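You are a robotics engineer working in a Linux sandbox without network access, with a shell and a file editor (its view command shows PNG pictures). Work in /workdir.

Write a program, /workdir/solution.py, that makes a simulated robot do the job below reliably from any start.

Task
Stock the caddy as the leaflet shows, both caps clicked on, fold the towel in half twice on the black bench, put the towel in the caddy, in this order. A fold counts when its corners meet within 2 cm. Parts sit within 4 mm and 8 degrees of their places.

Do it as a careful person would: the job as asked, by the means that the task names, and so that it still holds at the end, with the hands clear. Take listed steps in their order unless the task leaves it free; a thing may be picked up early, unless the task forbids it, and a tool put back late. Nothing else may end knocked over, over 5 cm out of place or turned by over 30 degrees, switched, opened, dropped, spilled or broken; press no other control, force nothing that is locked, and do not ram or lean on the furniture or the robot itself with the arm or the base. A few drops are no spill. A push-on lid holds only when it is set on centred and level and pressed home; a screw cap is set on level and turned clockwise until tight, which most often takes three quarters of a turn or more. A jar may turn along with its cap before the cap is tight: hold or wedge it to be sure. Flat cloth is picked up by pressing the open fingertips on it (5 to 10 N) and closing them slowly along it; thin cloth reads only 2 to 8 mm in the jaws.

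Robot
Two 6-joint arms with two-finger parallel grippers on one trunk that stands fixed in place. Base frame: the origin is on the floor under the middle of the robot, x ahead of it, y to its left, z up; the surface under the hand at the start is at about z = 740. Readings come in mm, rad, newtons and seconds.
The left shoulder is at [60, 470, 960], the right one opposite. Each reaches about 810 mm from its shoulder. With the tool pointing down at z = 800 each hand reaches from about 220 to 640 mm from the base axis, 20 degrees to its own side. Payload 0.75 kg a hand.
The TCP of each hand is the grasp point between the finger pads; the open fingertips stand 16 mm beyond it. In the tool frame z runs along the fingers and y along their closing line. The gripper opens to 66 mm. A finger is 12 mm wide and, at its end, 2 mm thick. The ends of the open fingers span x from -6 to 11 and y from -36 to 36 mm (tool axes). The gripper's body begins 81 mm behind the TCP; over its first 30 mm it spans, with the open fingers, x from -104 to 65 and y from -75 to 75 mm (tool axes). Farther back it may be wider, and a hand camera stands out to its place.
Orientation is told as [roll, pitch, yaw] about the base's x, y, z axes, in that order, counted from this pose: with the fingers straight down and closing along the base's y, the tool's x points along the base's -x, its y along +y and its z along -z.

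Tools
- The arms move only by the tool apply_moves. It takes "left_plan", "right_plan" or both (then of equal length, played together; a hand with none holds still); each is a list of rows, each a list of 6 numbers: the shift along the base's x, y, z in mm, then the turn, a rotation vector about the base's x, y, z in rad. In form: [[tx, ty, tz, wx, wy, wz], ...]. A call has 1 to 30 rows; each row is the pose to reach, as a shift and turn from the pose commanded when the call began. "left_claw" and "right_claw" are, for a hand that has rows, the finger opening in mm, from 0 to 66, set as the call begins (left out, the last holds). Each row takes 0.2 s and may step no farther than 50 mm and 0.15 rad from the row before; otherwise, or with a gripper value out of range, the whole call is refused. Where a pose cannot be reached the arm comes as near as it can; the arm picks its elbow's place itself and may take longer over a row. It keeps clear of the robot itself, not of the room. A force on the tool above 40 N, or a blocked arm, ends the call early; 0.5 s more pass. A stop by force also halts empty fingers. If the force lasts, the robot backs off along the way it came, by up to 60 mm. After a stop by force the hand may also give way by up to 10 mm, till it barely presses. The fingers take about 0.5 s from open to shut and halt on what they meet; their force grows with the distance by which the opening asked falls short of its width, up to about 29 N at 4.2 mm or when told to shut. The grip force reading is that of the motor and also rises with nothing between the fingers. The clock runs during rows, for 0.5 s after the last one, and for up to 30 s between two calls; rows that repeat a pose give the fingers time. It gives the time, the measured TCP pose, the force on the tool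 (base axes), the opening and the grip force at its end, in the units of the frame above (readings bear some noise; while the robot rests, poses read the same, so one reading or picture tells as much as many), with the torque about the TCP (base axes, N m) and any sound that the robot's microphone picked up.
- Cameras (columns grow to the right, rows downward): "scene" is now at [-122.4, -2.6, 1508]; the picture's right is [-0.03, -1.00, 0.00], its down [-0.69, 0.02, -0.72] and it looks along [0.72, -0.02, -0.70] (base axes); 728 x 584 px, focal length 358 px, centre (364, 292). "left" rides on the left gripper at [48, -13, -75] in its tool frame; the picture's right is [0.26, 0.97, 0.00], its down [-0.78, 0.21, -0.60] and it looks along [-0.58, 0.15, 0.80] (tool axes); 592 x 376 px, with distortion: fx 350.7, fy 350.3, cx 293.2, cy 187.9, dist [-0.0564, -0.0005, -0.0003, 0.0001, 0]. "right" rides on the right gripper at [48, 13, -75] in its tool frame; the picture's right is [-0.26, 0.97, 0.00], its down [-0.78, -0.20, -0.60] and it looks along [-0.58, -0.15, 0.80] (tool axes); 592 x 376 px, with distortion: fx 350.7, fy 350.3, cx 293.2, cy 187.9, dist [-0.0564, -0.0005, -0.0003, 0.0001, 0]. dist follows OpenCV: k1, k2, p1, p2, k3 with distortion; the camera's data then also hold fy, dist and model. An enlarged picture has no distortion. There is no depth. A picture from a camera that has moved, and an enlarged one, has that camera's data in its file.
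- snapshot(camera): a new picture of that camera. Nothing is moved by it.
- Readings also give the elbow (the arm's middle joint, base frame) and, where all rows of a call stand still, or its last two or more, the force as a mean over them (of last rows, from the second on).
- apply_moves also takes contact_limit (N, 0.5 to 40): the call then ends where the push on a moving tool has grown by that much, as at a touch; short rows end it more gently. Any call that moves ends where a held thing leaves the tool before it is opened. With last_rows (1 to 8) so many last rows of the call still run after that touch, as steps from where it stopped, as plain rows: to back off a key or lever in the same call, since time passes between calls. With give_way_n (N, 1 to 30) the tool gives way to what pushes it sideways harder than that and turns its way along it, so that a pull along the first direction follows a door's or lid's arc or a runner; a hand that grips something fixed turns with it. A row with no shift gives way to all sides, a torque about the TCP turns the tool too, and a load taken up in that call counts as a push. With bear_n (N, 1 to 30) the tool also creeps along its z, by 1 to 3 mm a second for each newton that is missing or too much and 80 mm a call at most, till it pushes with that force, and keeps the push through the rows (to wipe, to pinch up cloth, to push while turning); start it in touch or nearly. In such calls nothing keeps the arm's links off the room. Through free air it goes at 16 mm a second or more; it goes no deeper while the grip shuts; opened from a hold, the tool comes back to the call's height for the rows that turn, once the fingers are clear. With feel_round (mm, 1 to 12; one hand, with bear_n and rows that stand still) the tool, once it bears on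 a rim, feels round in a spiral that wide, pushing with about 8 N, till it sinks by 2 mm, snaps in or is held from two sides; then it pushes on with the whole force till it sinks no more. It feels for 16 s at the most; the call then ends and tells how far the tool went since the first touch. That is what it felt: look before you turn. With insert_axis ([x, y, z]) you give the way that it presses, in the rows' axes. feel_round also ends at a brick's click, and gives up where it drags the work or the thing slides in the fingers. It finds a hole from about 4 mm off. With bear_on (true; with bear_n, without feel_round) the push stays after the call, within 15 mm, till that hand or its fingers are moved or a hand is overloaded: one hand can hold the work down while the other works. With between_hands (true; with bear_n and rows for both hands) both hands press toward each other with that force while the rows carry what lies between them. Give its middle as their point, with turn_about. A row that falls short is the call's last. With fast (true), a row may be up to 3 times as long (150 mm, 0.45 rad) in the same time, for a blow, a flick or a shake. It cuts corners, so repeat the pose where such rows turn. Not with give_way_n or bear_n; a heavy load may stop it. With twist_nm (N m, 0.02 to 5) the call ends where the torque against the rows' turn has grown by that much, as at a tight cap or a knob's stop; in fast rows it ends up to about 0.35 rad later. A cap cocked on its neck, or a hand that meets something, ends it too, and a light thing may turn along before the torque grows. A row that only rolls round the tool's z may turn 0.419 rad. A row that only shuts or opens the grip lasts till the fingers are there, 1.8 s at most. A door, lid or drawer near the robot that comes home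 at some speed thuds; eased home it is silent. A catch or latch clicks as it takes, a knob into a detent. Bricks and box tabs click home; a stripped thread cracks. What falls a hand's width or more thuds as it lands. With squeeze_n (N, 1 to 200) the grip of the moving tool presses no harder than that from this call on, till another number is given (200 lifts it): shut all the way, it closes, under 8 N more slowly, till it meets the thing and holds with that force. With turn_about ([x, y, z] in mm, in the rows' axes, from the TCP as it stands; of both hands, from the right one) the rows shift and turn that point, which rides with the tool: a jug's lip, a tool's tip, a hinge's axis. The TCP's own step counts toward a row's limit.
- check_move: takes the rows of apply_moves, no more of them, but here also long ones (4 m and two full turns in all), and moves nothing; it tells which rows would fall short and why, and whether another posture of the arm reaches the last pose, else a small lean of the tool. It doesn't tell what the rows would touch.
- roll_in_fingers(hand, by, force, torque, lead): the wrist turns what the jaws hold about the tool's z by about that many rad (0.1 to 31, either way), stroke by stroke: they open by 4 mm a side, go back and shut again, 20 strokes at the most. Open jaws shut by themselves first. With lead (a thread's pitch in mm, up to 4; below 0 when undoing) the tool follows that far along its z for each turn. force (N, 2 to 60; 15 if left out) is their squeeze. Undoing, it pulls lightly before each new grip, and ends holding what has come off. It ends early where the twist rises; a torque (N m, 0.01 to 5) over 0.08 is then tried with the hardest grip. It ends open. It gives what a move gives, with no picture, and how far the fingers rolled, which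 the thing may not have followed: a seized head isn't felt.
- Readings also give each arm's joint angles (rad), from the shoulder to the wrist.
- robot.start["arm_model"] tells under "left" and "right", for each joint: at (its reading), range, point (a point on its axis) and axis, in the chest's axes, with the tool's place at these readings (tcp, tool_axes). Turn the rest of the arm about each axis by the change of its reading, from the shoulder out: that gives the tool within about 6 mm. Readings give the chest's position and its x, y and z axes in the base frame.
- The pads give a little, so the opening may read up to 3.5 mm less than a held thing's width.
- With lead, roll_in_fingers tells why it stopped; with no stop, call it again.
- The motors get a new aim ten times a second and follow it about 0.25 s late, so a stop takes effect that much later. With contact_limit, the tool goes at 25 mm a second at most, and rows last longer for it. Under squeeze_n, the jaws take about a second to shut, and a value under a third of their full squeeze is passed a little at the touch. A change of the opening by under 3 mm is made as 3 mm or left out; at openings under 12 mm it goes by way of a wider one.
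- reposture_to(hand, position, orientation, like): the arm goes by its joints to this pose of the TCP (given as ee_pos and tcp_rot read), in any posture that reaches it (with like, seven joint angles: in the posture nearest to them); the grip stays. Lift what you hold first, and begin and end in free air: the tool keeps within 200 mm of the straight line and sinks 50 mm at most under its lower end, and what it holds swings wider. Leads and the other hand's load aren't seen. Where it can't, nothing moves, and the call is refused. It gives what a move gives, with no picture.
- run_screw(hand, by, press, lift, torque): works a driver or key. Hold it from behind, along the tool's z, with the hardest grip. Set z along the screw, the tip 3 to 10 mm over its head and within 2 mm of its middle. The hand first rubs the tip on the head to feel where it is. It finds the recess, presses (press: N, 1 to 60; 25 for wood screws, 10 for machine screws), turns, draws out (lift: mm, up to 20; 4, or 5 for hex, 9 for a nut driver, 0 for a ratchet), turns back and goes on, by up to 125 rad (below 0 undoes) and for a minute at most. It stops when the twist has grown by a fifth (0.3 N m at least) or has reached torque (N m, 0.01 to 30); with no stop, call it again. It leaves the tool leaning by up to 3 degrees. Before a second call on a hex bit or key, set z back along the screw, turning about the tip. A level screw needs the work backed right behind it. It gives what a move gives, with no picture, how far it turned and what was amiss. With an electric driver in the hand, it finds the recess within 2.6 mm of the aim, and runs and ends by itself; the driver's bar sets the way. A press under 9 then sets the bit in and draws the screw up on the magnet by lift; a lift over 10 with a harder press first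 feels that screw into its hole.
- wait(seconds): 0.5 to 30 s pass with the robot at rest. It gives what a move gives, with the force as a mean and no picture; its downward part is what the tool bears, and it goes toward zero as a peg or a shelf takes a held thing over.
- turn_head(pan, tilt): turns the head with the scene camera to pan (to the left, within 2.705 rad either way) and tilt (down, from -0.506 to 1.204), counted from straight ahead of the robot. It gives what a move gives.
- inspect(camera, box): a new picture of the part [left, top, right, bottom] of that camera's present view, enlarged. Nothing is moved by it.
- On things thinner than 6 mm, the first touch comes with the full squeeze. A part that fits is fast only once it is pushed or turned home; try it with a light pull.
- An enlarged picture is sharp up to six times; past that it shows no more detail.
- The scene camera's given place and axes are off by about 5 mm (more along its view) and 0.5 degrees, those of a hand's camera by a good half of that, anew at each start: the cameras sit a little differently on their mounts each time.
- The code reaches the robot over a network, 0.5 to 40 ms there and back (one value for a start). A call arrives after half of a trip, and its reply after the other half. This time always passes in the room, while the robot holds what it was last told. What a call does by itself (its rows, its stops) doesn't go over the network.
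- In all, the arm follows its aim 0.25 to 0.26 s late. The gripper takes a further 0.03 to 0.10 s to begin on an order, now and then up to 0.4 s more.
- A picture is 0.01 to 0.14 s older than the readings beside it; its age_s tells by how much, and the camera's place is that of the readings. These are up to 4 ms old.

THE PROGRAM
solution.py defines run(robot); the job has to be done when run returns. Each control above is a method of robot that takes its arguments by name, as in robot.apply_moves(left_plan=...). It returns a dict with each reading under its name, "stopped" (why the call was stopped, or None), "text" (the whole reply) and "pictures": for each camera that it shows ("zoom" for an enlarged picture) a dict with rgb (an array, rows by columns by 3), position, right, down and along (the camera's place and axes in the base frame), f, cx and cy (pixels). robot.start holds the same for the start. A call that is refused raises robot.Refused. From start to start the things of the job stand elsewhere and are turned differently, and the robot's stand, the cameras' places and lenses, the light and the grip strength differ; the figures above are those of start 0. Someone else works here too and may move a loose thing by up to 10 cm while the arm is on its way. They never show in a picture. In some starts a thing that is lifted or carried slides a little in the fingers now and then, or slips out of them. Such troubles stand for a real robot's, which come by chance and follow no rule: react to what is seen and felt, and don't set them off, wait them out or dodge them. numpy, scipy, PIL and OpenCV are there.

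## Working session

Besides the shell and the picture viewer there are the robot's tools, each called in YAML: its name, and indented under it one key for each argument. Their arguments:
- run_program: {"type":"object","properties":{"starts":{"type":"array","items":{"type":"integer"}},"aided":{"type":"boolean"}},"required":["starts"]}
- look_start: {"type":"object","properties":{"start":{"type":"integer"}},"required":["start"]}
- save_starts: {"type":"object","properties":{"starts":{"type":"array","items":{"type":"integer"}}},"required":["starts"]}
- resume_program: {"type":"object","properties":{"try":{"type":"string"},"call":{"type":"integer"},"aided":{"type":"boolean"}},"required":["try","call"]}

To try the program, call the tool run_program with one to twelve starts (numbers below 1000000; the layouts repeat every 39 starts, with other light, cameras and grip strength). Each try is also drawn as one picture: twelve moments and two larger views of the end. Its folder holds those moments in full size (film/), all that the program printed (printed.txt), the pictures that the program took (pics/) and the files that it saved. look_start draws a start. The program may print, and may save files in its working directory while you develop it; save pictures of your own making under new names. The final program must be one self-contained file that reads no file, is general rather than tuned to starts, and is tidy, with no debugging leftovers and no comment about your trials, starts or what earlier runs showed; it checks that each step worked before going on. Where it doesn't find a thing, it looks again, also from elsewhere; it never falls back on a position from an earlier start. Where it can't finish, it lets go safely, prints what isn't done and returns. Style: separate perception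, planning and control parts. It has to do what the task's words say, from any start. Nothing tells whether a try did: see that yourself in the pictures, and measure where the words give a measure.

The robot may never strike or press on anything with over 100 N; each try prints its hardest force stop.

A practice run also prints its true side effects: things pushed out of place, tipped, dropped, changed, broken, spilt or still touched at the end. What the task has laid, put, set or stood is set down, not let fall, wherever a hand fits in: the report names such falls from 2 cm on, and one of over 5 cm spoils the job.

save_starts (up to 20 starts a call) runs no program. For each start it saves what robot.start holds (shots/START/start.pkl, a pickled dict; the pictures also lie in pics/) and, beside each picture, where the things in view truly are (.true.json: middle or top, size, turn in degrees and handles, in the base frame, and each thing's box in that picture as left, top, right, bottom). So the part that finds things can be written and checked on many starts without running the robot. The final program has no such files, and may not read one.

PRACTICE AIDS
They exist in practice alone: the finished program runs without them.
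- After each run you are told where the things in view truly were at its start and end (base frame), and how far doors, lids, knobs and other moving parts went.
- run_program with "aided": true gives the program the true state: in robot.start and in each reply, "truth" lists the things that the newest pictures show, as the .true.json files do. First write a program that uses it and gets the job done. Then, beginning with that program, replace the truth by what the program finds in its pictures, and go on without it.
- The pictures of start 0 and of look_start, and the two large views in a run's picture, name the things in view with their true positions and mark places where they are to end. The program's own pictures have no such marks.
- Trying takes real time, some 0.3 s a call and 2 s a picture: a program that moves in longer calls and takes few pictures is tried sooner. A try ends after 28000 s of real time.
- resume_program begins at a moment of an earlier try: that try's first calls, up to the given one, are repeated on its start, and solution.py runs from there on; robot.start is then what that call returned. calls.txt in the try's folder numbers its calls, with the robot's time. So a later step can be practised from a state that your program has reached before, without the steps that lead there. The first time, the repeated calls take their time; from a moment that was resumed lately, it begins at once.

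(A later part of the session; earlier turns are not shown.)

run_program:
  starts: [3001,3002,3003,3004,3005,3006,3007,3008,3009,3010,3011,3012]

```text
start 3001: the program ran to its end; ended at 518 s after 450 calls; force stops 0; side effects: none; picture: runs/080_start3001/film.png
truly, at the start (base frame, mm): round brush middle [358.0, 423.0, 768.0], turned 113.0 degrees; red tape roll middle [572.0, 416.0, 749.0], turned 31.0 degrees; blue tape roll middle [478.0, 237.0, 749.0], turned -101.0 degrees; waste bag roll middle [501.0, 487.0, 770.0], turned -97.0 degrees; peg cap middle [356.0, 302.0, 748.0], turned 112.0 degrees; peg cap middle [563.0, 286.0, 748.0], turned -41.0 degrees; towel middle [516.0, -44.0, 743.0], its own corners [[365.0, 166.0, 743.0], [363.0, -236.0, 743.0], [660.0, -247.0, 743.0], [662.0, 154.0, 743.0]], 100% lying open; black bench top [614.0, -30.0, 740.0], turned 0.0 degrees; caddy top [460.0, -375.0, 744.0], turned -90.0 degrees
truly, at the end (base frame, mm): round brush middle [621.0, -303.0, 780.0], turned 34.0 degrees; red tape roll middle [623.0, -379.0, 779.0], turned -60.0 degrees; blue tape roll middle [623.0, -379.0, 798.0], turned -168.0 degrees; waste bag roll middle [623.0, -449.0, 800.0], turned 157.0 degrees; peg cap middle [622.0, -379.0, 818.0], turned 45.0 degrees; peg cap middle [622.0, -449.0, 840.0], turned -123.0 degrees; towel middle [449.0, -393.0, 759.0], its own corners [[371.0, -318.0, 766.0], [370.0, -307.0, 747.0], [368.0, -311.0, 752.0], [368.0, -309.0, 759.0]], 25% lying open; black bench top [614.0, -30.0, 740.0], turned 0.0 degrees; caddy top [460.0, -375.0, 744.0], turned -90.0 degrees; caddy middle [498.0, -375.0, 790.0], turned -90.0 degrees
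The caddy is stocked and the folded towel lies in it.

start 3002: the program ran to its end; ended at 517 s after 464 calls; force stops 0; side effects: none; picture: runs/080_start3002/film.png
truly, at the start (base frame, mm): round brush middle [323.0, 252.0, 768.0], turned 32.0 degrees; red tape roll middle [356.0, 358.0, 749.0], turned 57.0 degrees; blue tape roll middle [456.0, 348.0, 749.0], turned -45.0 degrees; waste bag roll middle [408.0, 265.0, 770.0], turned 152.0 degrees; peg cap middle [475.0, 168.0, 748.0], turned 14.0 degrees; peg cap middle [553.0, 228.0, 748.0], turned 79.0 degrees; towel middle [419.0, -76.0, 743.0], its own corners [[248.0, 118.0, 743.0], [285.0, -282.0, 743.0], [582.0, -264.0, 743.0], [544.0, 136.0, 743.0]], 100% lying open; black bench top [564.0, -80.0, 740.0], turned 0.0 degrees; caddy top [410.0, -425.0, 744.0], turned -90.0 degrees
truly, at the end (base frame, mm): round brush middle [570.0, -354.0, 780.0], turned -36.0 degrees; red tape roll middle [573.0, -429.0, 779.0], turned -41.0 degrees; blue tape roll middle [573.0, -429.0, 798.0], turned -149.0 degrees; waste bag roll middle [573.0, -499.0, 800.0], turned 56.0 degrees; peg cap middle [572.0, -499.0, 840.0], turned -77.0 degrees; peg cap middle [572.0, -429.0, 818.0], turned -23.0 degrees; towel middle [408.0, -433.0, 757.0], its own corners [[335.0, -350.0, 765.0], [335.0, -355.0, 747.0], [329.0, -338.0, 747.0], [329.0, -341.0, 759.0]], 27% lying open; black bench top [564.0, -80.0, 740.0], turned 0.0 degrees; caddy top [410.0, -425.0, 744.0], turned -90.0 degrees; caddy middle [448.0, -425.0, 790.0], turned -90.0 degrees
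The caddy is stocked and the folded towel lies in it.

start 3003: the program ran to its end; ended at 510 s after 456 calls; force stops 0; side effects: none; picture: runs/080_start3003/film.png
truly, at the start (base frame, mm): round brush middle [511.0, 266.0, 768.0], turned -21.0 degrees; red tape roll middle [463.0, 371.0, 749.0], turned 154.0 degrees; blue tape roll middle [693.0, 206.0, 749.0], turned 159.0 degrees; waste bag roll middle [708.0, 277.0, 770.0], turned 23.0 degrees; peg cap middle [420.0, 268.0, 748.0], turned 67.0 degrees; peg cap middle [341.0, 217.0, 748.0], turned -77.0 degrees; towel middle [488.0, -34.0, 743.0], its own corners [[324.0, 166.0, 743.0], [346.0, -235.0, 743.0], [643.0, -228.0, 743.0], [621.0, 173.0, 743.0]], 100% lying open; black bench top [614.0, -30.0, 740.0], turned 0.0 degrees; caddy top [460.0, -375.0, 744.0], turned -90.0 degrees; caddy middle [498.0, -375.0, 790.0], turned -90.0 degrees
truly, at the end (base frame, mm): round brush middle [621.0, -304.0, 780.0], turned -91.0 degrees; red tape roll middle [623.0, -379.0, 779.0], turned 68.0 degrees; blue tape roll middle [623.0, -379.0, 798.0], turned 61.0 degrees; waste bag roll middle [622.0, -448.0, 800.0], turned -66.0 degrees; peg cap middle [622.0, -449.0, 840.0], turned -11.0 degrees; peg cap middle [622.0, -379.0, 818.0], turned -160.0 degrees; towel middle [458.0, -393.0, 759.0], its own corners [[371.0, -326.0, 765.0], [377.0, -321.0, 747.0], [370.0, -310.0, 752.0], [366.0, -316.0, 759.0]], 26% lying open; black bench top [614.0, -30.0, 740.0], turned 0.0 degrees; caddy top [460.0, -375.0, 744.0], turned -90.0 degrees; caddy middle [498.0, -375.0, 790.0], turned -90.0 degrees
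The caddy is stocked and the folded towel lies in it.

start 3004: the program ran to its end; ended at 552 s after 505 calls; force stops 0; side effects: none; picture: runs/080_start3004/film.png
truly, at the start (base frame, mm): round brush middle [244.0, 275.0, 768.0], turned 168.0 degrees; red tape roll middle [540.0, 407.0, 749.0], turned -113.0 degrees; blue tape roll middle [335.0, 242.0, 749.0], turned -109.0 degrees; waste bag roll middle [310.0, 405.0, 770.0], turned 28.0 degrees; peg cap middle [614.0, 235.0, 748.0], turned -56.0 degrees; peg cap middle [620.0, 350.0, 748.0], turned 21.0 degrees; towel middle [419.0, -24.0, 743.0], its own corners [[274.0, 190.0, 743.0], [261.0, -212.0, 743.0], [557.0, -231.0, 743.0], [571.0, 170.0, 743.0]], 100% lying open; black bench top [514.0, -30.0, 740.0], turned 0.0 degrees; caddy top [360.0, -375.0, 744.0], turned -90.0 degrees; caddy middle [398.0, -375.0, 790.0], turned -90.0 degrees; leaflet middle [713.0, -358.0, 873.0], turned -93.0 degrees
truly, at the end (base frame, mm): round brush middle [521.0, -303.0, 780.0], turned 85.0 degrees; red tape roll middle [523.0, -379.0, 779.0], turned 135.0 degrees; blue tape roll middle [523.0, -380.0, 798.0], turned -175.0 degrees; waste bag roll middle [522.0, -449.0, 800.0], turned -77.0 degrees; peg cap middle [522.0, -379.0, 818.0], turned -159.0 degrees; peg cap middle [522.0, -449.0, 840.0], turned -86.0 degrees; towel middle [359.0, -388.0, 758.0], its own corners [[282.0, -302.0, 767.0], [285.0, -310.0, 747.0], [282.0, -299.0, 752.0], [276.0, -296.0, 759.0]], 26% lying open; black bench top [514.0, -30.0, 740.0], turned 0.0 degrees; caddy top [360.0, -375.0, 744.0], turned -90.0 degrees; caddy middle [398.0, -375.0, 790.0], turned -90.0 degrees; leaflet middle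 [713.0, -358.0, 873.0], turned -93.0 degrees
Setback: a move was cut short (stopped in row 9 (right hand): the held thing left the tool; the commanded pose is now the measured one)
Setback: the cap is not where it was
The caddy is stocked and the folded towel lies in it.

start 3005: the program ran to its end; ended at 514 s after 462 calls; force stops 0; side effects: none; picture: runs/080_start3005/film.png
truly, at the start (base frame, mm): round brush middle [382.0, 295.0, 768.0], turned -23.0 degrees; red tape roll middle [591.0, 273.0, 749.0], turned -155.0 degrees; blue tape roll middle [672.0, 181.0, 749.0], turned -140.0 degrees; waste bag roll middle [428.0, 358.0, 770.0], turned 84.0 degrees; peg cap middle [426.0, 180.0, 748.0], turned -177.0 degrees; peg cap middle [278.0, 208.0, 748.0], turned 72.0 degrees; towel middle [439.0, -71.0, 743.0], its own corners [[287.0, 138.0, 743.0], [288.0, -265.0, 743.0], [585.0, -274.0, 743.0], [584.0, 129.0, 743.0]], 100% lying open; black bench top [564.0, -80.0, 740.0], turned 0.0 degrees; caddy top [410.0, -425.0, 744.0], turned -90.0 degrees
truly, at the end (base frame, mm): round brush middle [572.0, -355.0, 780.0], turned -100.0 degrees; red tape roll middle [573.0, -429.0, 779.0], turned 112.0 degrees; blue tape roll middle [573.0, -429.0, 798.0], turned 129.0 degrees; waste bag roll middle [572.0, -499.0, 800.0], turned -21.0 degrees; peg cap middle [572.0, -429.0, 818.0], turned 108.0 degrees; peg cap middle [572.0, -499.0, 840.0], turned 1.0 degrees; towel middle [410.0, -424.0, 757.0], its own corners [[330.0, -349.0, 765.0], [337.0, -340.0, 747.0], [334.0, -326.0, 750.0], [329.0, -337.0, 760.0]], 28% lying open; black bench top [564.0, -80.0, 740.0], turned 0.0 degrees; caddy top [410.0, -425.0, 744.0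], turned -90.0 degrees; caddy middle [448.0, -425.0, 790.0], turned -90.0 degrees
The caddy is stocked and the folded towel lies in it.

start 3006: the program ran to its end; ended at 519 s after 466 calls; force stops 0; side effects: none; picture: runs/080_start3006/film.png
truly, at the start (base frame, mm): round brush middle [304.0, 242.0, 768.0], turned -52.0 degrees; red tape roll middle [310.0, 378.0, 749.0], turned -46.0 degrees; blue tape roll middle [644.0, 268.0, 749.0], turned -20.0 degrees; waste bag roll middle [240.0, 462.0, 770.0], turned 151.0 degrees; peg cap middle [223.0, 308.0, 748.0], turned -29.0 degrees; peg cap middle [552.0, 327.0, 748.0], turned 95.0 degrees; towel middle [369.0, -27.0, 743.0], its own corners [[236.0, 195.0, 743.0], [201.0, -206.0, 743.0], [496.0, -241.0, 743.0], [531.0, 159.0, 743.0]], 100% lying open; black bench top [514.0, -30.0, 740.0], turned 0.0 degrees; caddy top [360.0, -375.0, 744.0], turned -90.0 degrees
truly, at the end (base frame, mm): round brush middle [521.0, -302.0, 780.0], turned -116.0 degrees; red tape roll middle [523.0, -379.0, 779.0], turned -141.0 degrees; blue tape roll middle [523.0, -380.0, 798.0], turned -114.0 degrees; waste bag roll middle [522.0, -449.0, 800.0], turned 30.0 degrees; peg cap middle [223.0, 308.0, 748.0], turned -29.0 degrees; peg cap middle [522.0, -449.0, 840.0], turned -11.0 degrees; towel middle [369.0, -27.0, 743.0], its own corners [[236.0, 195.0, 743.0], [201.0, -206.0, 743.0], [496.0, -241.0, 743.0], [531.0, 159.0, 743.0]], 100% lying open; black bench top [514.0, -30.0, 740.0], turned 0.0 degrees; caddy top [360.0, -375.0, 744.0], turned -90.0 degrees; caddy middle [398.0, -375.0, 790.0], turned -90.0 degrees; leaflet middle [740.0, -407.0, 873.0], turned -91.0 degrees
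Setback: the cap is not to be seen
Setback: the cap is not to be seen
Setback: the cap is not to be seen
Setback: the cap is not to be seen
Setback: the cap is not to be seen
Setback: the cap is not to be seen
Not done: a cap on the thick peg; the towel's first fold; the towel's second fold; the towel in the caddy.

start 3007: the program ran to its end; ended at 519 s after 469 calls; force stops 0; side effects: none; picture: runs/080_start3007/film.png
truly, at the start (base frame, mm): round brush middle [471.0, 322.0, 768.0], turned 41.0 degrees; red tape roll middle [421.0, 470.0, 749.0], turned 153.0 degrees; blue tape roll middle [600.0, 222.0, 749.0], turned 6.0 degrees; waste bag roll middle [391.0, 329.0, 770.0], turned 56.0 degrees; peg cap middle [412.0, 219.0, 748.0], turned -165.0 degrees; peg cap middle [508.0, 414.0, 748.0], turned 60.0 degrees; towel middle [516.0, -36.0, 743.0], its own corners [[369.0, 176.0, 743.0], [360.0, -226.0, 743.0], [657.0, -242.0, 743.0], [665.0, 160.0, 743.0]], 100% lying open; black bench top [614.0, -30.0, 740.0], turned 0.0 degrees; caddy top [460.0, -375.0, 744.0], turned -90.0 degrees; caddy middle [498.0, -375.0, 790.0], turned -90.0 degrees
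truly, at the end (base frame, mm): round brush middle [621.0, -303.0, 780.0], turned -24.0 degrees; red tape roll middle [623.0, -380.0, 779.0], turned 59.0 degrees; blue tape roll middle [623.0, -380.0, 798.0], turned -64.0 degrees; waste bag roll middle [622.0, -449.0, 800.0], turned -22.0 degrees; peg cap middle [622.0, -379.0, 818.0], turned 137.0 degrees; peg cap middle [622.0, -449.0, 840.0], turned -32.0 degrees; towel middle [440.0, -386.0, 757.0], its own corners [[366.0, -299.0, 769.0], [369.0, -302.0, 747.0], [370.0, -291.0, 752.0], [362.0, -290.0, 759.0]], 27% lying open; black bench top [614.0, -30.0, 740.0], turned 0.0 degrees; caddy top [460.0, -375.0, 744.0], turned -90.0 degrees; caddy middle [498.0, -375.0, 790.0], turned -90.0 degrees
The caddy is stocked and the folded towel lies in it.

start 3008: the program ran to its end; ended at 633 s after 523 calls; force stops 0; side effects: none; picture: runs/080_start3008/film.png
truly, at the start (base frame, mm): round brush middle [433.0, 255.0, 768.0], turned -144.0 degrees; red tape roll middle [422.0, 408.0, 749.0], turned 166.0 degrees; blue tape roll middle [577.0, 226.0, 749.0], turned 89.0 degrees; waste bag roll middle [779.0, 289.0, 770.0], turned 166.0 degrees; peg cap middle [588.0, 330.0, 748.0], turned 70.0 degrees; peg cap middle [361.0, 313.0, 748.0], turned -148.0 degrees; towel middle [470.0, 30.0, 743.0], its own corners [[318.0, 240.0, 743.0], [318.0, -162.0, 743.0], [614.0, -172.0, 743.0], [608.0, 226.0, 762.0]], 100% lying open; black bench top [614.0, -30.0, 740.0], turned 0.0 degrees; caddy top [460.0, -375.0, 744.0], turned -90.0 degrees; caddy middle [498.0, -375.0, 790.0], turned -90.0 degrees
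truly, at the end (base frame, mm): round brush middle [621.0, -305.0, 780.0], turned 151.0 degrees; red tape roll middle [623.0, -379.0, 779.0], turned 72.0 degrees; blue tape roll middle [623.0, -379.0, 798.0], turned -13.0 degrees; waste bag roll middle [621.0, -449.0, 800.0], turned 68.0 degrees; peg cap middle [622.0, -449.0, 840.0], turned -26.0 degrees; peg cap middle [622.0, -379.0, 818.0], turned 134.0 degrees; towel middle [451.0, -395.0, 760.0], its own corners [[378.0, -312.0, 767.0], [377.0, -310.0, 747.0], [374.0, -311.0, 753.0], [371.0, -306.0, 759.0]], 25% lying open; black bench top [614.0, -30.0, 740.0], turned 0.0 degrees; caddy top [460.0, -375.0, 744.0], turned -90.0 degrees; caddy middle [498.0, -375.0, 790.0], turned -90.0 degrees
Setback: the fingers did not catch the towel cleanly
The caddy is stocked and the folded towel lies in it.

start 3009: the program ran to its end; ended at 538 s after 473 calls; force stops 0; side effects: none; picture: runs/080_start3009/film.png
truly, at the start (base frame, mm): round brush middle [699.0, 375.0, 768.0], turned -165.0 degrees; red tape roll middle [469.0, 461.0, 749.0], turned -81.0 degrees; blue tape roll middle [371.0, 435.0, 749.0], turned -178.0 degrees; waste bag roll middle [388.0, 283.0, 770.0], turned -157.0 degrees; peg cap middle [521.0, 365.0, 748.0], turned -179.0 degrees; peg cap middle [519.0, 273.0, 748.0], turned -126.0 degrees; towel middle [546.0, 5.0, 743.0], its own corners [[395.0, 214.0, 743.0], [394.0, -188.0, 743.0], [691.0, -198.0, 743.0], [691.0, 204.0, 743.0]], 100% lying open; black bench top [664.0, -30.0, 740.0], turned 0.0 degrees; caddy top [510.0, -375.0, 744.0], turned -90.0 degrees
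truly, at the end (base frame, mm): round brush middle [673.0, -305.0, 780.0], turned 116.0 degrees; red tape roll middle [673.0, -379.0, 779.0], turned -170.0 degrees; blue tape roll middle [673.0, -379.0, 798.0], turned 144.0 degrees; waste bag roll middle [672.0, -449.0, 800.0], turned 137.0 degrees; peg cap middle [672.0, -449.0, 840.0], turned 99.0 degrees; peg cap middle [672.0, -379.0, 818.0], turned 167.0 degrees; towel middle [501.0, -382.0, 757.0], its own corners [[424.0, -297.0, 767.0], [426.0, -304.0, 747.0], [425.0, -292.0, 751.0], [419.0, -287.0, 759.0]], 26% lying open; black bench top [664.0, -30.0, 740.0], turned 0.0 degrees; caddy top [510.0, -375.0, 744.0], turned -90.0 degrees; caddy middle [548.0, -375.0, 790.0], turned -90.0 degrees
The caddy is stocked and the folded towel lies in it.

start 3010: the program ran to its end; ended at 543 s after 487 calls; force stops 0; side effects: none; picture: runs/080_start3010/film.png
truly, at the start (base frame, mm): round brush middle [363.0, 401.0, 768.0], turned -148.0 degrees; red tape roll middle [701.0, 186.0, 749.0], turned 34.0 degrees; blue tape roll middle [361.0, 303.0, 749.0], turned 78.0 degrees; waste bag roll middle [656.0, 446.0, 770.0], turned 50.0 degrees; peg cap middle [533.0, 293.0, 748.0], turned 75.0 degrees; peg cap middle [378.0, 218.0, 748.0], turned 76.0 degrees; towel middle [523.0, -32.0, 743.0], its own corners [[384.0, 186.0, 743.0], [360.0, -216.0, 743.0], [656.0, -243.0, 743.0], [679.0, 158.0, 743.0]], 100% lying open; black bench top [614.0, -30.0, 740.0], turned 0.0 degrees; caddy top [460.0, -375.0, 744.0], turned -90.0 degrees
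truly, at the end (base frame, mm): round brush middle [620.0, -303.0, 780.0], turned 151.0 degrees; red tape roll middle [623.0, -380.0, 779.0], turned -61.0 degrees; blue tape roll middle [623.0, -379.0, 798.0], turned 12.0 degrees; waste bag roll middle [622.0, -449.0, 800.0], turned -55.0 degrees; peg cap middle [622.0, -379.0, 818.0], turned 1.0 degrees; peg cap middle [622.0, -449.0, 840.0], turned 12.0 degrees; towel middle [464.0, -393.0, 759.0], its own corners [[381.0, -325.0, 765.0], [382.0, -324.0, 747.0], [372.0, -313.0, 751.0], [374.0, -316.0, 760.0]], 26% lying open; black bench top [614.0, -30.0, 740.0], turned 0.0 degrees; caddy top [460.0, -375.0, 744.0], turned -90.0 degrees; caddy middle [498.0, -375.0, 790.0], turned -90.0 degrees
Setback: the brush moved away from the fingers
The caddy is stocked and the folded towel lies in it.

start 3011: the program ran to its end; ended at 543 s after 496 calls; force stops 0; side effects: none; picture: runs/080_start3011/film.png
truly, at the start (base frame, mm): round brush middle [308.0, 346.0, 768.0], turned -83.0 degrees; red tape roll middle [541.0, 210.0, 749.0], turned 29.0 degrees; blue tape roll middle [349.0, 269.0, 749.0], turned -37.0 degrees; waste bag roll middle [520.0, 353.0, 770.0], turned 93.0 degrees; peg cap middle [341.0, 163.0, 748.0], turned -89.0 degrees; peg cap middle [448.0, 408.0, 748.0], turned 105.0 degrees; towel middle [477.0, -72.0, 743.0], its own corners [[352.0, 148.0, 758.0], [305.0, -247.0, 743.0], [599.0, -289.0, 743.0], [642.0, 110.0, 743.0]], 100% lying open; black bench top [564.0, -80.0, 740.0], turned 0.0 degrees; caddy top [410.0, -425.0, 744.0], turned -90.0 degrees; caddy middle [448.0, -425.0, 790.0], turned -90.0 degrees
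truly, at the end (base frame, mm): round brush middle [571.0, -352.0, 780.0], turned -149.0 degrees; red tape roll middle [572.0, -428.0, 779.0], turned -44.0 degrees; blue tape roll middle [572.0, -428.0, 798.0], turned -107.0 degrees; waste bag roll middle [572.0, -499.0, 800.0], turned -3.0 degrees; peg cap middle [572.0, -499.0, 840.0], turned -151.0 degrees; peg cap middle [572.0, -429.0, 818.0], turned 16.0 degrees; towel middle [398.0, -447.0, 759.0], its own corners [[318.0, -371.0, 766.0], [317.0, -372.0, 747.0], [316.0, -361.0, 751.0], [315.0, -360.0, 759.0]], 25% lying open; black bench top [564.0, -80.0, 740.0], turned 0.0 degrees; caddy top [410.0, -425.0, 744.0], turned -90.0 degrees; caddy middle [448.0, -425.0, 790.0], turned -90.0 degrees
The caddy is stocked and the folded towel lies in it.

start 3012: the program ran to its end; ended at 570 s after 478 calls; force stops 0; side effects: none; picture: runs/080_start3012/film.png
truly, at the start (base frame, mm): round brush middle [609.0, 299.0, 768.0], turned 67.0 degrees; red tape roll middle [354.0, 438.0, 749.0], turned -143.0 degrees; blue tape roll middle [387.0, 243.0, 749.0], turned 163.0 degrees; waste bag roll middle [280.0, 439.0, 770.0], turned -11.0 degrees; peg cap middle [248.0, 339.0, 748.0], turned 49.0 degrees; peg cap middle [434.0, 389.0, 748.0], turned -149.0 degrees; towel middle [452.0, -9.0, 743.0], its own corners [[294.0, 196.0, 743.0], [305.0, -206.0, 743.0], [602.0, -208.0, 743.0], [591.0, 194.0, 743.0]], 100% lying open; black bench top [514.0, -30.0, 740.0], turned 0.0 degrees; caddy top [360.0, -375.0, 744.0], turned -90.0 degrees; caddy middle [398.0, -375.0, 790.0], turned -90.0 degrees; leaflet middle [714.0, -281.0, 873.0], turned -88.0 degrees
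truly, at the end (base frame, mm): round brush middle [522.0, -305.0, 780.0], turned -10.0 degrees; red tape roll middle [523.0, -380.0, 779.0], turned 127.0 degrees; blue tape roll middle [523.0, -380.0, 798.0], turned 100.0 degrees; waste bag roll middle [523.0, -449.0, 800.0], turned -116.0 degrees; peg cap middle [522.0, -380.0, 818.0], turned -19.0 degrees; peg cap middle [522.0, -450.0, 840.0], turned 120.0 degrees; towel middle [332.0, -395.0, 759.0], its own corners [[249.0, -324.0, 765.0], [248.0, -320.0, 747.0], [247.0, -317.0, 753.0], [241.0, -315.0, 759.0]], 26% lying open; black bench top [514.0, -30.0, 740.0], turned 0.0 degrees; caddy top [360.0, -375.0, 744.0], turned -90.0 degrees; caddy middle [398.0, -376.0, 790.0], turned -90.0 degrees
Setback: a move was cut short (stopped in row 10 (left hand): the held thing left the tool; the commanded pose is now the measured one)
The caddy is stocked and the folded towel lies in it.
```

```bash
cd /workdir && ls runs | tail -12 && cat dev/r2.sh && cat dev/st2.py
```

```text
080_start3001
080_start3002
080_start3003
080_start3004
080_start3005
080_start3006
080_start3007
080_start3008
080_start3009
080_start3010
080_start3011
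080_start3012
#!/bin/bash
cd /workdir; for r in runs/$1_*; do echo -n "$(basename $r | sed 's/.*start//'): "; grep -h "^RES" $r/log.txt | grep -v "stocked\|undone 0\|RES is\|^RES $\|RES sh\|RES op\|RES W" | sed 's/RES //; s/ sl .*//' | tr '\n' '|' | sed 's/\.0\b//g; s/, /,/g; s/a move was cut short (stopped in row//g'; echo; done
import sys,re,glob,ast,numpy as np
rows=[]
for n in sys.argv[1:]:
    for r in sorted(glob.glob(f'/workdir/runs/{n}_*')):
        L=open(r+'/log.txt').read().split('\n'); d={'r':r.split('/')[-1].replace('start',''),'v':''}
        for i,l in enumerate(L):
            if l.startswith('VARIANT'): d['v']=L[i+1][4:]
            m=re.match(r'RES (2|W|3) (\d+) (.*)',l)
            if m: d[m[1]]=np.array(ast.literal_eval(m[3])); d['s'+m[1]]=int(m[2])
            if l.startswith('pressed') and l.count('[')==1:
                c=[x for x in L[i+1:i+5] if x.startswith(' #')]; d['op']=[float(re.findall(r' op ([\d.]+)',x)[0]) for x in c[:3]]; d['st']=ast.literal_eval(l[8:]); d['x']=ast.literal_eval(re.search(r'[LR] (\[.*?\])',c[0])[1]); d['x0']=ast.literal_eval(re.search(r'[LR] (\[.*?\])',L[i-1])[1])
        if '3' in d and 'W' in d and d['s2']<26: rows.append(d)
f=lambda a:' '.join(f'{int(round(x)):3d}' for x in np.ravel(a))
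print('run | F2 y top,2nd,3rd | W y | end y | end x | spread | op | stray | pos | close move')
for d in sorted(rows,key=lambda d:(d['v'],d['3'][0,1])): print(f"{d['r']:8s} {d['v'][:12]}|{f(d['2'][:,1])} |{f(d['W'][:,1])} |{f(d['3'][:,1])} |{f(d['3'][:,0])} | {d['s3']} |{f(d['op'][:2])} {d['op'][2]:4.1f} |{f(d['st'])} | {f(d['x0'][:2])} |{f(np.subtract(d['x'],d['x0']))}")
```

```bash
cd /workdir && cat src/q_parts.py | sed -n 1,330p
```

```text
DOWN = [0.0, 0.0, -1.0]
PARK = vec(340, 480, 1030)
PADS = vec(2, 0, 9)
HAND_SLACK = (0.04, 8, 6)


class Held:
    """A part in the jaws: its kind, its pose in the tool frame, and how much too high the arm read it."""

    def __init__(self, kind, pose, bias):
        self.kind, self.pose, self.bias = kind, pose, bias
        self.first_axis = pose.axes[:, 2]

    @property
    def pivot(self):
        """How far the part has turned in the jaws since it was gripped."""
        return norm(self.pose.axes[:, 2] - self.first_axis)

    def tcp(self, foot, rotation):
        return foot - rotation @ self.pose.origin

    def upright(self, rotation):
        """These tool axes, tilted so that the part stands upright."""
        return turn_between(rotation @ self.pose.axes[:, 2], UP) @ rotation


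class Hands:
    """Taking parts up and setting them down, guided by the hand cameras."""

    def __init__(self, rig, eyes):
        self.rig, self.eyes = rig, eyes

    def rise(self, arm, level):
        """Waypoints that lift the fingertips to a level, if they are below it."""
        position, rotation = arm.pose()
        short = level - (position + fingertip(rotation))[2]
        if short <= 0:
            return []
        position = position + short * UP
        slack = max(0.0, arm.chain.stretch(position, rotation) - 0.96) * arm.chain.length
        return [(position - slack * along(arm.chain.outward(position)), rotation)]

    def park(self, *arms):
        paths = {arm: self.rise(arm, BENCH + 125) + [(PARK * [1, SIDES[arm.side], 1], TOOL_DOWN)] for arm in arms}
        for arm, path in paths.items():
            if norm(arm.pose()[0] - path[-1][0]) > 25:
                self.rig.travel({arm: path})
            self.rig.anchor(arm, unflip=True)

    def go_over(self, arm, position, rotation, level, **options):
        """Go to a pose from above, the fingertips at this level or higher on the way."""
        over = at_height(position, max(position[2], level - fingertip(rotation)[2]))
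        self.rig.travel({arm: self.rise(arm, level) + [(over, rotation), (position, rotation)]}, **options)

    def choose(self, arm, grasps, foot):
        """The first grasp that the robot can take up without meeting itself."""
        for grasp in grasps[:12]:
            poses = [(grasp.tcp(foot, rise), grasp.rotation) for rise in (grasp.hover, 0)]
            if foot[0] > STAND_FRONT + 130 or self.rig.can_reach(arm, poses):
                return grasp
        raise Failure("there is no clear way to grip it")

    def look(self, arm, part):
        """The hand camera's view; for a part on the bare bench, without the towel, which may hide some of it."""
        view = self.eyes.hand(arm)
        if part.on_bench:
            hide_towel(view)
        return view

    def sight(self, view, part, guess, spans):
        """The foot of a part near a guess, or None. A standing part's seeming tilt is the hand's, and is taken out."""
        sighting = fit_part(view, part.kind, Pose(guess, part.rest), spans, HAND_SLACK)
        dev_part("sight", None, sighting, guess)  # dev
        pivot = sighting.pose(part.kind.tips * UP) if part.fallen else view.tool(PADS)
        return sighting.aligned(part.rest[:, 2], pivot) if sighting.sure else None

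    def find_below(self, arm, part, foot):
        """The foot of the part nearest to where it is expected."""
        view = self.look(arm, part)
        leeway = 3 + 18 * (1 - view.tool.axes[2, 2] ** 2)
        guesses = [foot] + [other.foot for other in find_parts(view, part.kind, lambda point: foot[2])]
        for guess in sorted(guesses, key=lambda guess: norm(guess - foot)):
            found = self.sight(view, part, guess, (24, 24, leeway + 1))
            if found is not None and norm(found - foot) < 130:
                return at_height(found, foot[2] + np.clip(found[2] - foot[2], -leeway, leeway))
        raise NotThere(f"the {part.kind.name} is not where it was")

    def reach_for(self, arm, part, plan, level):
        """Bring the open hand to rest just over a part, following it if it is moved."""
        kind, seen, foot = part.kind, part.foot, arm.offset(part.foot)
        for _ in range(5):
            planned = foot
            grasp = self.choose(arm, plan(seen, foot), foot)
            dev_log("grasp", arm.side, kind.name, seen, "yaw", grasp.yaw, "lean", grasp.lean, "shift", grasp.shift)  # dev
            self.go_over(arm, grasp.tcp(foot, grasp.hover), grasp.rotation, level, **{f"{arm.side}_claw": grasp.opening})
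            foot = self.find_below(arm, part, foot)
            for _ in range(6):
                if norm(foot - planned) > 32 or grasp.stretch(arm.chain, foot) > FULL_STRETCH + 0.002:
                    break
                self.rig.travel({arm: [(grasp.tcp(foot, grasp.near), grasp.rotation)]}, 120)
                self.rig.settle({arm: (grasp.tcp(foot, grasp.near), grasp.rotation)}, 2.5, 2)
                before, foot = foot, self.find_below(arm, part, foot)
                if norm((foot - before)[:2]) < 3.5:
                    return grasp, foot
            if norm(foot - planned) > 32:
                seen = seen + (foot - planned) * [1, 1, 0]
        raise Failure(f"the {kind.name} does not keep still")

    def grip(self, arm, part, plan, level):
        """Shut the fingers on a part; plan(foot as seen, foot as read) gives the grasps to choose from."""
        kind = part.kind
        grasp, foot = self.reach_for(arm, part, plan, level)
        for _ in range(3):
            self.rig.travel({arm: [(grasp.tcp(foot), grasp.rotation)]}, 80)
            self.rig.settle({arm: (grasp.tcp(foot), grasp.rotation)}, 2.0, 1)
            self.rig.relax(arm)
            foot = self.sight(self.look(arm, part), part, foot, (20, 20, 4))
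            if foot is None or norm(grasp.tcp(foot) - arm.pose()[0]) > 14:
                raise Failure(f"the {kind.name} moved away from the fingers")
            miss = grasp.tcp(foot) - arm.pose()[0]
            dev_log("miss", miss)  # dev
            if norm(miss[:2]) < 3 and abs(miss[2]) < 2:
                break
        if abs(grasp.lean) < 0.35 and part.by_scene and not part.fallen:
            arm.offset.learn(part.foot, foot)
        self.rig.claw([arm], 0, squeeze_n=200)
        if not -9 < arm.opening - kind.width < 4:
            self.rig.claw([arm], grasp.opening)
            raise Failure(f"the fingers did not close on the {kind.name}")
        in_hand = Pose(*arm.pose()).inverse() @ Pose(foot, part.rest)
        arm.held = Held(kind, in_hand.shifted([0, -in_hand(kind.tips * UP)[1], 0]), foot[2] - part.foot[2])
        return grasp

    def check_hold(self, arm, view):
        """See how the part now sits in the jaws."""
        held = arm.held
        if arm.opening < held.kind.width - 12:
            raise Failure(f"the {held.kind.name} slipped from the fingers")
        for pivot in (0.0, 0.3, -0.3, 0.6, -0.6):
            guess = view.tool @ held.pose.turned(turn([0, pivot, 0]), PADS)
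            sighting = fit_part(view, held.kind, guess, (8, 2, 10), (0.06, 4, 4))
            dev_held(arm, view, sighting)  # dev
            if sighting.sure:
                held.pose = view.tool.inverse() @ sighting.pose
                break
        return view.tool @ held.pose

    def carry(self, arm, goal, rotation, obstacles):
        """Lift the held part and carry it, as low as may be, to over a goal."""
        held, tool = arm.held, Pose(*arm.pose())
        foot = tool(held.pose.origin)
        level = plan_carry(held.kind, (foot, tool), (goal, Pose(held.tcp(goal, rotation), rotation)), obstacles)
        dev_log("carry at", level - BENCH)  # dev
        self.rig.travel({arm: [(held.tcp(at_height(foot, level), tool.axes), tool.axes),
                               (held.tcp(at_height(goal, level), rotation), rotation)]}, 180)

    def set_down(self, arm, spot, rotation):
        """Stand the held part on the spot below, without pressing on it, and let go; gives where it stands."""
        held = arm.held
        self.check_hold(arm, self.eyes.hand(arm))
        if (Pose(*arm.pose()) @ held.pose).tilt > 0.12:
            rotation = held.upright(rotation)
        level = spot[2] + held.bias + np.median([1.0] + arm.sinking)
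        height = held.tcp(at_height(spot, level + held.kind.gap), rotation)[2]
        self.rig.sink(arm, max(height, level + 4 - fingertip(rotation)[2]), rotation)
        self.rig.relax(arm)
        dev_log("drop from", held.kind.name, dev_near(held.kind, spot), "over", round(arm.pose()[0][2] - held.tcp(at_height(spot, level + held.kind.gap), rotation)[2], 1), arm.sinking)  # dev
        return self.let_go(arm)

    def let_go(self, arm, skew=np.eye(3)):
        """Open the fingers, centre them about the part and draw them off it; gives where it stands."""
        held, arm.held = arm.held, None
        kind = held.kind
        position, rotation = arm.pose()
        guess = Pose(position + skew @ rotation @ held.pose.origin)
        self.rig.claw([arm], min(66, kind.width + 16))
        view = self.eyes.hand(arm, skew)
        sighting = fit_part(view, kind, guess, (8, 8, 6), HAND_SLACK)
        dev_part("let go", arm, sighting, guess.origin)  # dev
        foot = sighting.foot if sighting.sure else guess.origin
        position = view.tool.origin + view.tool.axes[:, 1] * view.tool.inverse()(foot + kind.tips * UP)[1]
        back = rotation[:, 2] / rotation[2, 2] * 0.5 + UP * 0.5
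        clear = foot[2] + kind.solid.height + 12 - (position + fingertip(rotation))[2]
        self.rig.travel({arm: [(position + 2 * UP, rotation), (position + max(clear, 15) * back, rotation)]}, 80)
        self.rig.anchor(arm)
        return foot if sighting.sure else None


class Stocker:
    """Fills the caddy's seats."""

    def __init__(self, rig, eyes, hands):
        self.rig, self.eyes, self.hands = rig, eyes, hands
        self.filled, self.tried, self.clicked = [], set(), set()
        self.caddy = self.towel = self.arm = self.helper = None
        self.parts, self.candidates, self.patches = [], {}, {}
        self.skew = self.mistaken = None
        self.caddy_read = self.caddy_then = None

    # ---- looking over the bench

    def bench_view(self):
        return self.eyes.scene(vec(STAND_FRONT, -600, BENCH), vec(860, 600, BENCH + 60))

    def find_caddy(self, view):
        """The caddy's pose as the scene camera sees it."""
        guesses = guess_caddy(view)
        if guesses:
            close = self.eyes.around(guesses[0](38 * along(0)), 190, 100)
            guesses += [self.caddy] * (self.caddy is not None)
            best = max((fit_caddy(close, self.filled, guess, THICK_PEG / 4, 24, (0.002, 0.06, 10, 0.1))
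                        for guess in guesses), key=lambda sighting: sighting.quality, default=None)
            dev_caddy("scene caddy", best)  # dev
            if best and best.quality > 0.5:
                return best.pose
        raise Failure("the caddy is not to be seen")

    def ground(self, point):
        """The height that a part at this point stands on; None where no part can be."""
        x, y, _ = self.caddy.inverse()(point)
        if min(arm.chain.least_lean(point) for arm in self.rig.arms.values()) > 1.15 or point[0] < STAND_FRONT:
            return None
        if abs(x) < TRAY_HALF[0] and abs(y) < TRAY_HALF[1]:
            return BENCH + TRAY_FLOOR
        if 0 < x < 200 and abs(y) < 108:
            return BENCH + RIM
        if x > 270 and abs(y) < 300:
            return None
        return self.towel.top if self.towel.depth(point, bridged=True) > 9 else BENCH

    def hide_filled(self, view, caddy):
        for seat in self.filled:
            hide_part(view, seat.kind, Pose(caddy(seat.foot)))

    def survey(self):
        """Find the caddy, the towel and the loose parts."""
        self.hands.park(*self.rig.arms.values())
        view = self.bench_view()
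        self.towel, self.caddy = Towel(view), self.find_caddy(view)
        self.arm, self.helper = sorted(self.rig.arms.values(), key=lambda arm: norm(arm.chain.shoulder - self.caddy.origin))
        self.hide_filled(view, self.caddy)
        wanted = [seat.kind for seat in LEAFLET if seat not in self.filled]
        self.candidates = {kind: find_parts(view, kind, self.ground) for kind in set(wanted)}
        self.patches = {kind: patches(view, kind) for kind in set(wanted)}
        self.parts = [part for kind, found in self.candidates.items() for part in found[:wanted.count(kind)]]
        dev_log("survey", *[x for p in self.parts for x in (p.kind.name, p.foot, p.quality)])  # dev

    def pick_out(self, kind):
        """The part of this kind to take next, seen from close; and that view."""
        likely = sorted((part for part in self.parts if part.kind is kind), key=lambda part: self.arm.chain.least_lean(part.foot))
        for rough in likely + [other for other in self.candidates[kind][:5] if other not in likely]:
            view = self.eyes.around(rough.foot, 85)
            part = self.standing(view, rough)
            mistaken = self.mistaken if self.mistaken and norm(self.mistaken.middle - rough.middle) < 30 else None
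            if mistaken and not mistaken.fallen:
                part = self.lying(view, kind, rough.middle, 0.38, propped=True) or part
            elif not mistaken and part.share < 0.8 and kind.tall:
                part = self.lying(view, kind, rough.middle, max(part.quality + 0.15, 0.38)) or part
            if part.sure or part.quality > 0.35:
                self.parts = [other for other in self.parts if other is not rough]
                return part, view
        for middle in [middle for middle in self.patches[kind] if self.ground(middle) is not None][:5]:
            view = self.eyes.around(at_height(middle, BENCH), 85)
            part = self.lying(view, kind, middle, 0.38, propped=True)
            if part:
                self.parts = [other for other in self.parts if other.kind is not kind]
                return part, view
        part = self.search(kind)
        return part, self.eyes.around(part.foot, 85)

    def standing(self, view, rough):
        """The part that stands near a rough sighting; it may be propped on the towel's edge, or partly under it."""
        kind, depth = rough.kind, self.towel.depth
        part = fit_part(view, kind, rough.pose, (10, 10, 0), (0.01, 8, 0.1))
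        dev_part("scene", None, part, rough.foot)  # dev
        at_edge = -30 < depth(part.foot) < 25
        if part.share < 0.8:
            loose = fit_part(view, kind, part.pose, (10, 10, 0), (0.1, 8, 10))
            dev_part("scene, loose", None, loose, rough.foot)  # dev
            if loose.share > 0.85 and not loose.fallen:
                propped = at_edge and depth(part.foot + 100 * loose.pose.axes[:, 2]) < depth(part.foot) - 6
                level = BENCH + 3.5 if propped else part.foot[2]
                waist = view.at_level(view.project(loose.pose(kind.tips * UP)), level + kind.tips)
                loose.pose, loose.by_scene = Pose(at_height(waist, level)), not propped
                return loose
        if at_edge and not part.sure:
            bare = copy.deepcopy(view)
            hide_towel(bare)
            return fit_part(bare, kind, rough.pose, (10, 10, 0), (0.01, 8, 0.1))
        return part

    def lying(self, view, kind, middle, quality, propped=False):
        """A part near this point that lies on its side, leans in the well or is propped on something, if seen that well."""
        level, solid = self.ground(middle) or BENCH, kind.solid
        rests = [(tilt, level + solid.radius * np.sin(tilt) + solid.height / 2 * np.cos(tilt))
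                 for tilt in [np.pi / 2] + [0.35, 0.55, 0.8, 1.05, 1.3] * propped]
        if kind is BRUSH:
            rests.append((1.8, level + 20))
            rests += [(tilt, BENCH + 46) for tilt in (0.4, 0.6, 0.8) if norm(middle - self.caddy(WELL)) < 45]
        part = fit_fallen(view, kind, middle, rests)
        dev_fallen(part)  # dev
        return part if part.contrast > 0.6 and part.quality > quality else None

    def search(self, kind):
        """Look over the bench for a part with the hand cameras."""
        for arm in (self.helper, self.arm):
            for x, y in ((270, 420), (290, 190), (470, 420), (450, 170), (600, 330)):
                position = vec(x, y * SIDES[arm.side], BENCH + 230)
                rotation = tool_axes(arm.chain.outward(position), max(0.0, arm.chain.least_lean(position)))
                self.hands.go_over(arm, position, rotation, BENCH + 200, **{f"{arm.side}_claw": 66.0})
                view = self.eyes.hand(arm)
                self.hide_filled(view, self.caddy_by_arm())
                for part in find_parts(view, kind, self.ground):
                    dev_part("search", arm, part, part.foot)  # dev
                    if part.quality > 0.5:
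                        self.hands.park(arm)
                        part.pose, part.by_scene = part.pose.shifted(part.foot - arm.offset(part.foot)), False
                        return part
            self.hands.park(arm)
        raise Failure(f"the {kind.name} is not to be seen")

    def obstacles(self):
        obstacles = Obstacles()
        obstacles.add_caddy(self.caddy)
        for part in self.parts:
            obstacles.add_part(part.kind, part.foot)
        return obstacles

    def planner(self, arm, kind, onward, towel, shifts=(0.0,)):
        def plan(seen, foot):
```

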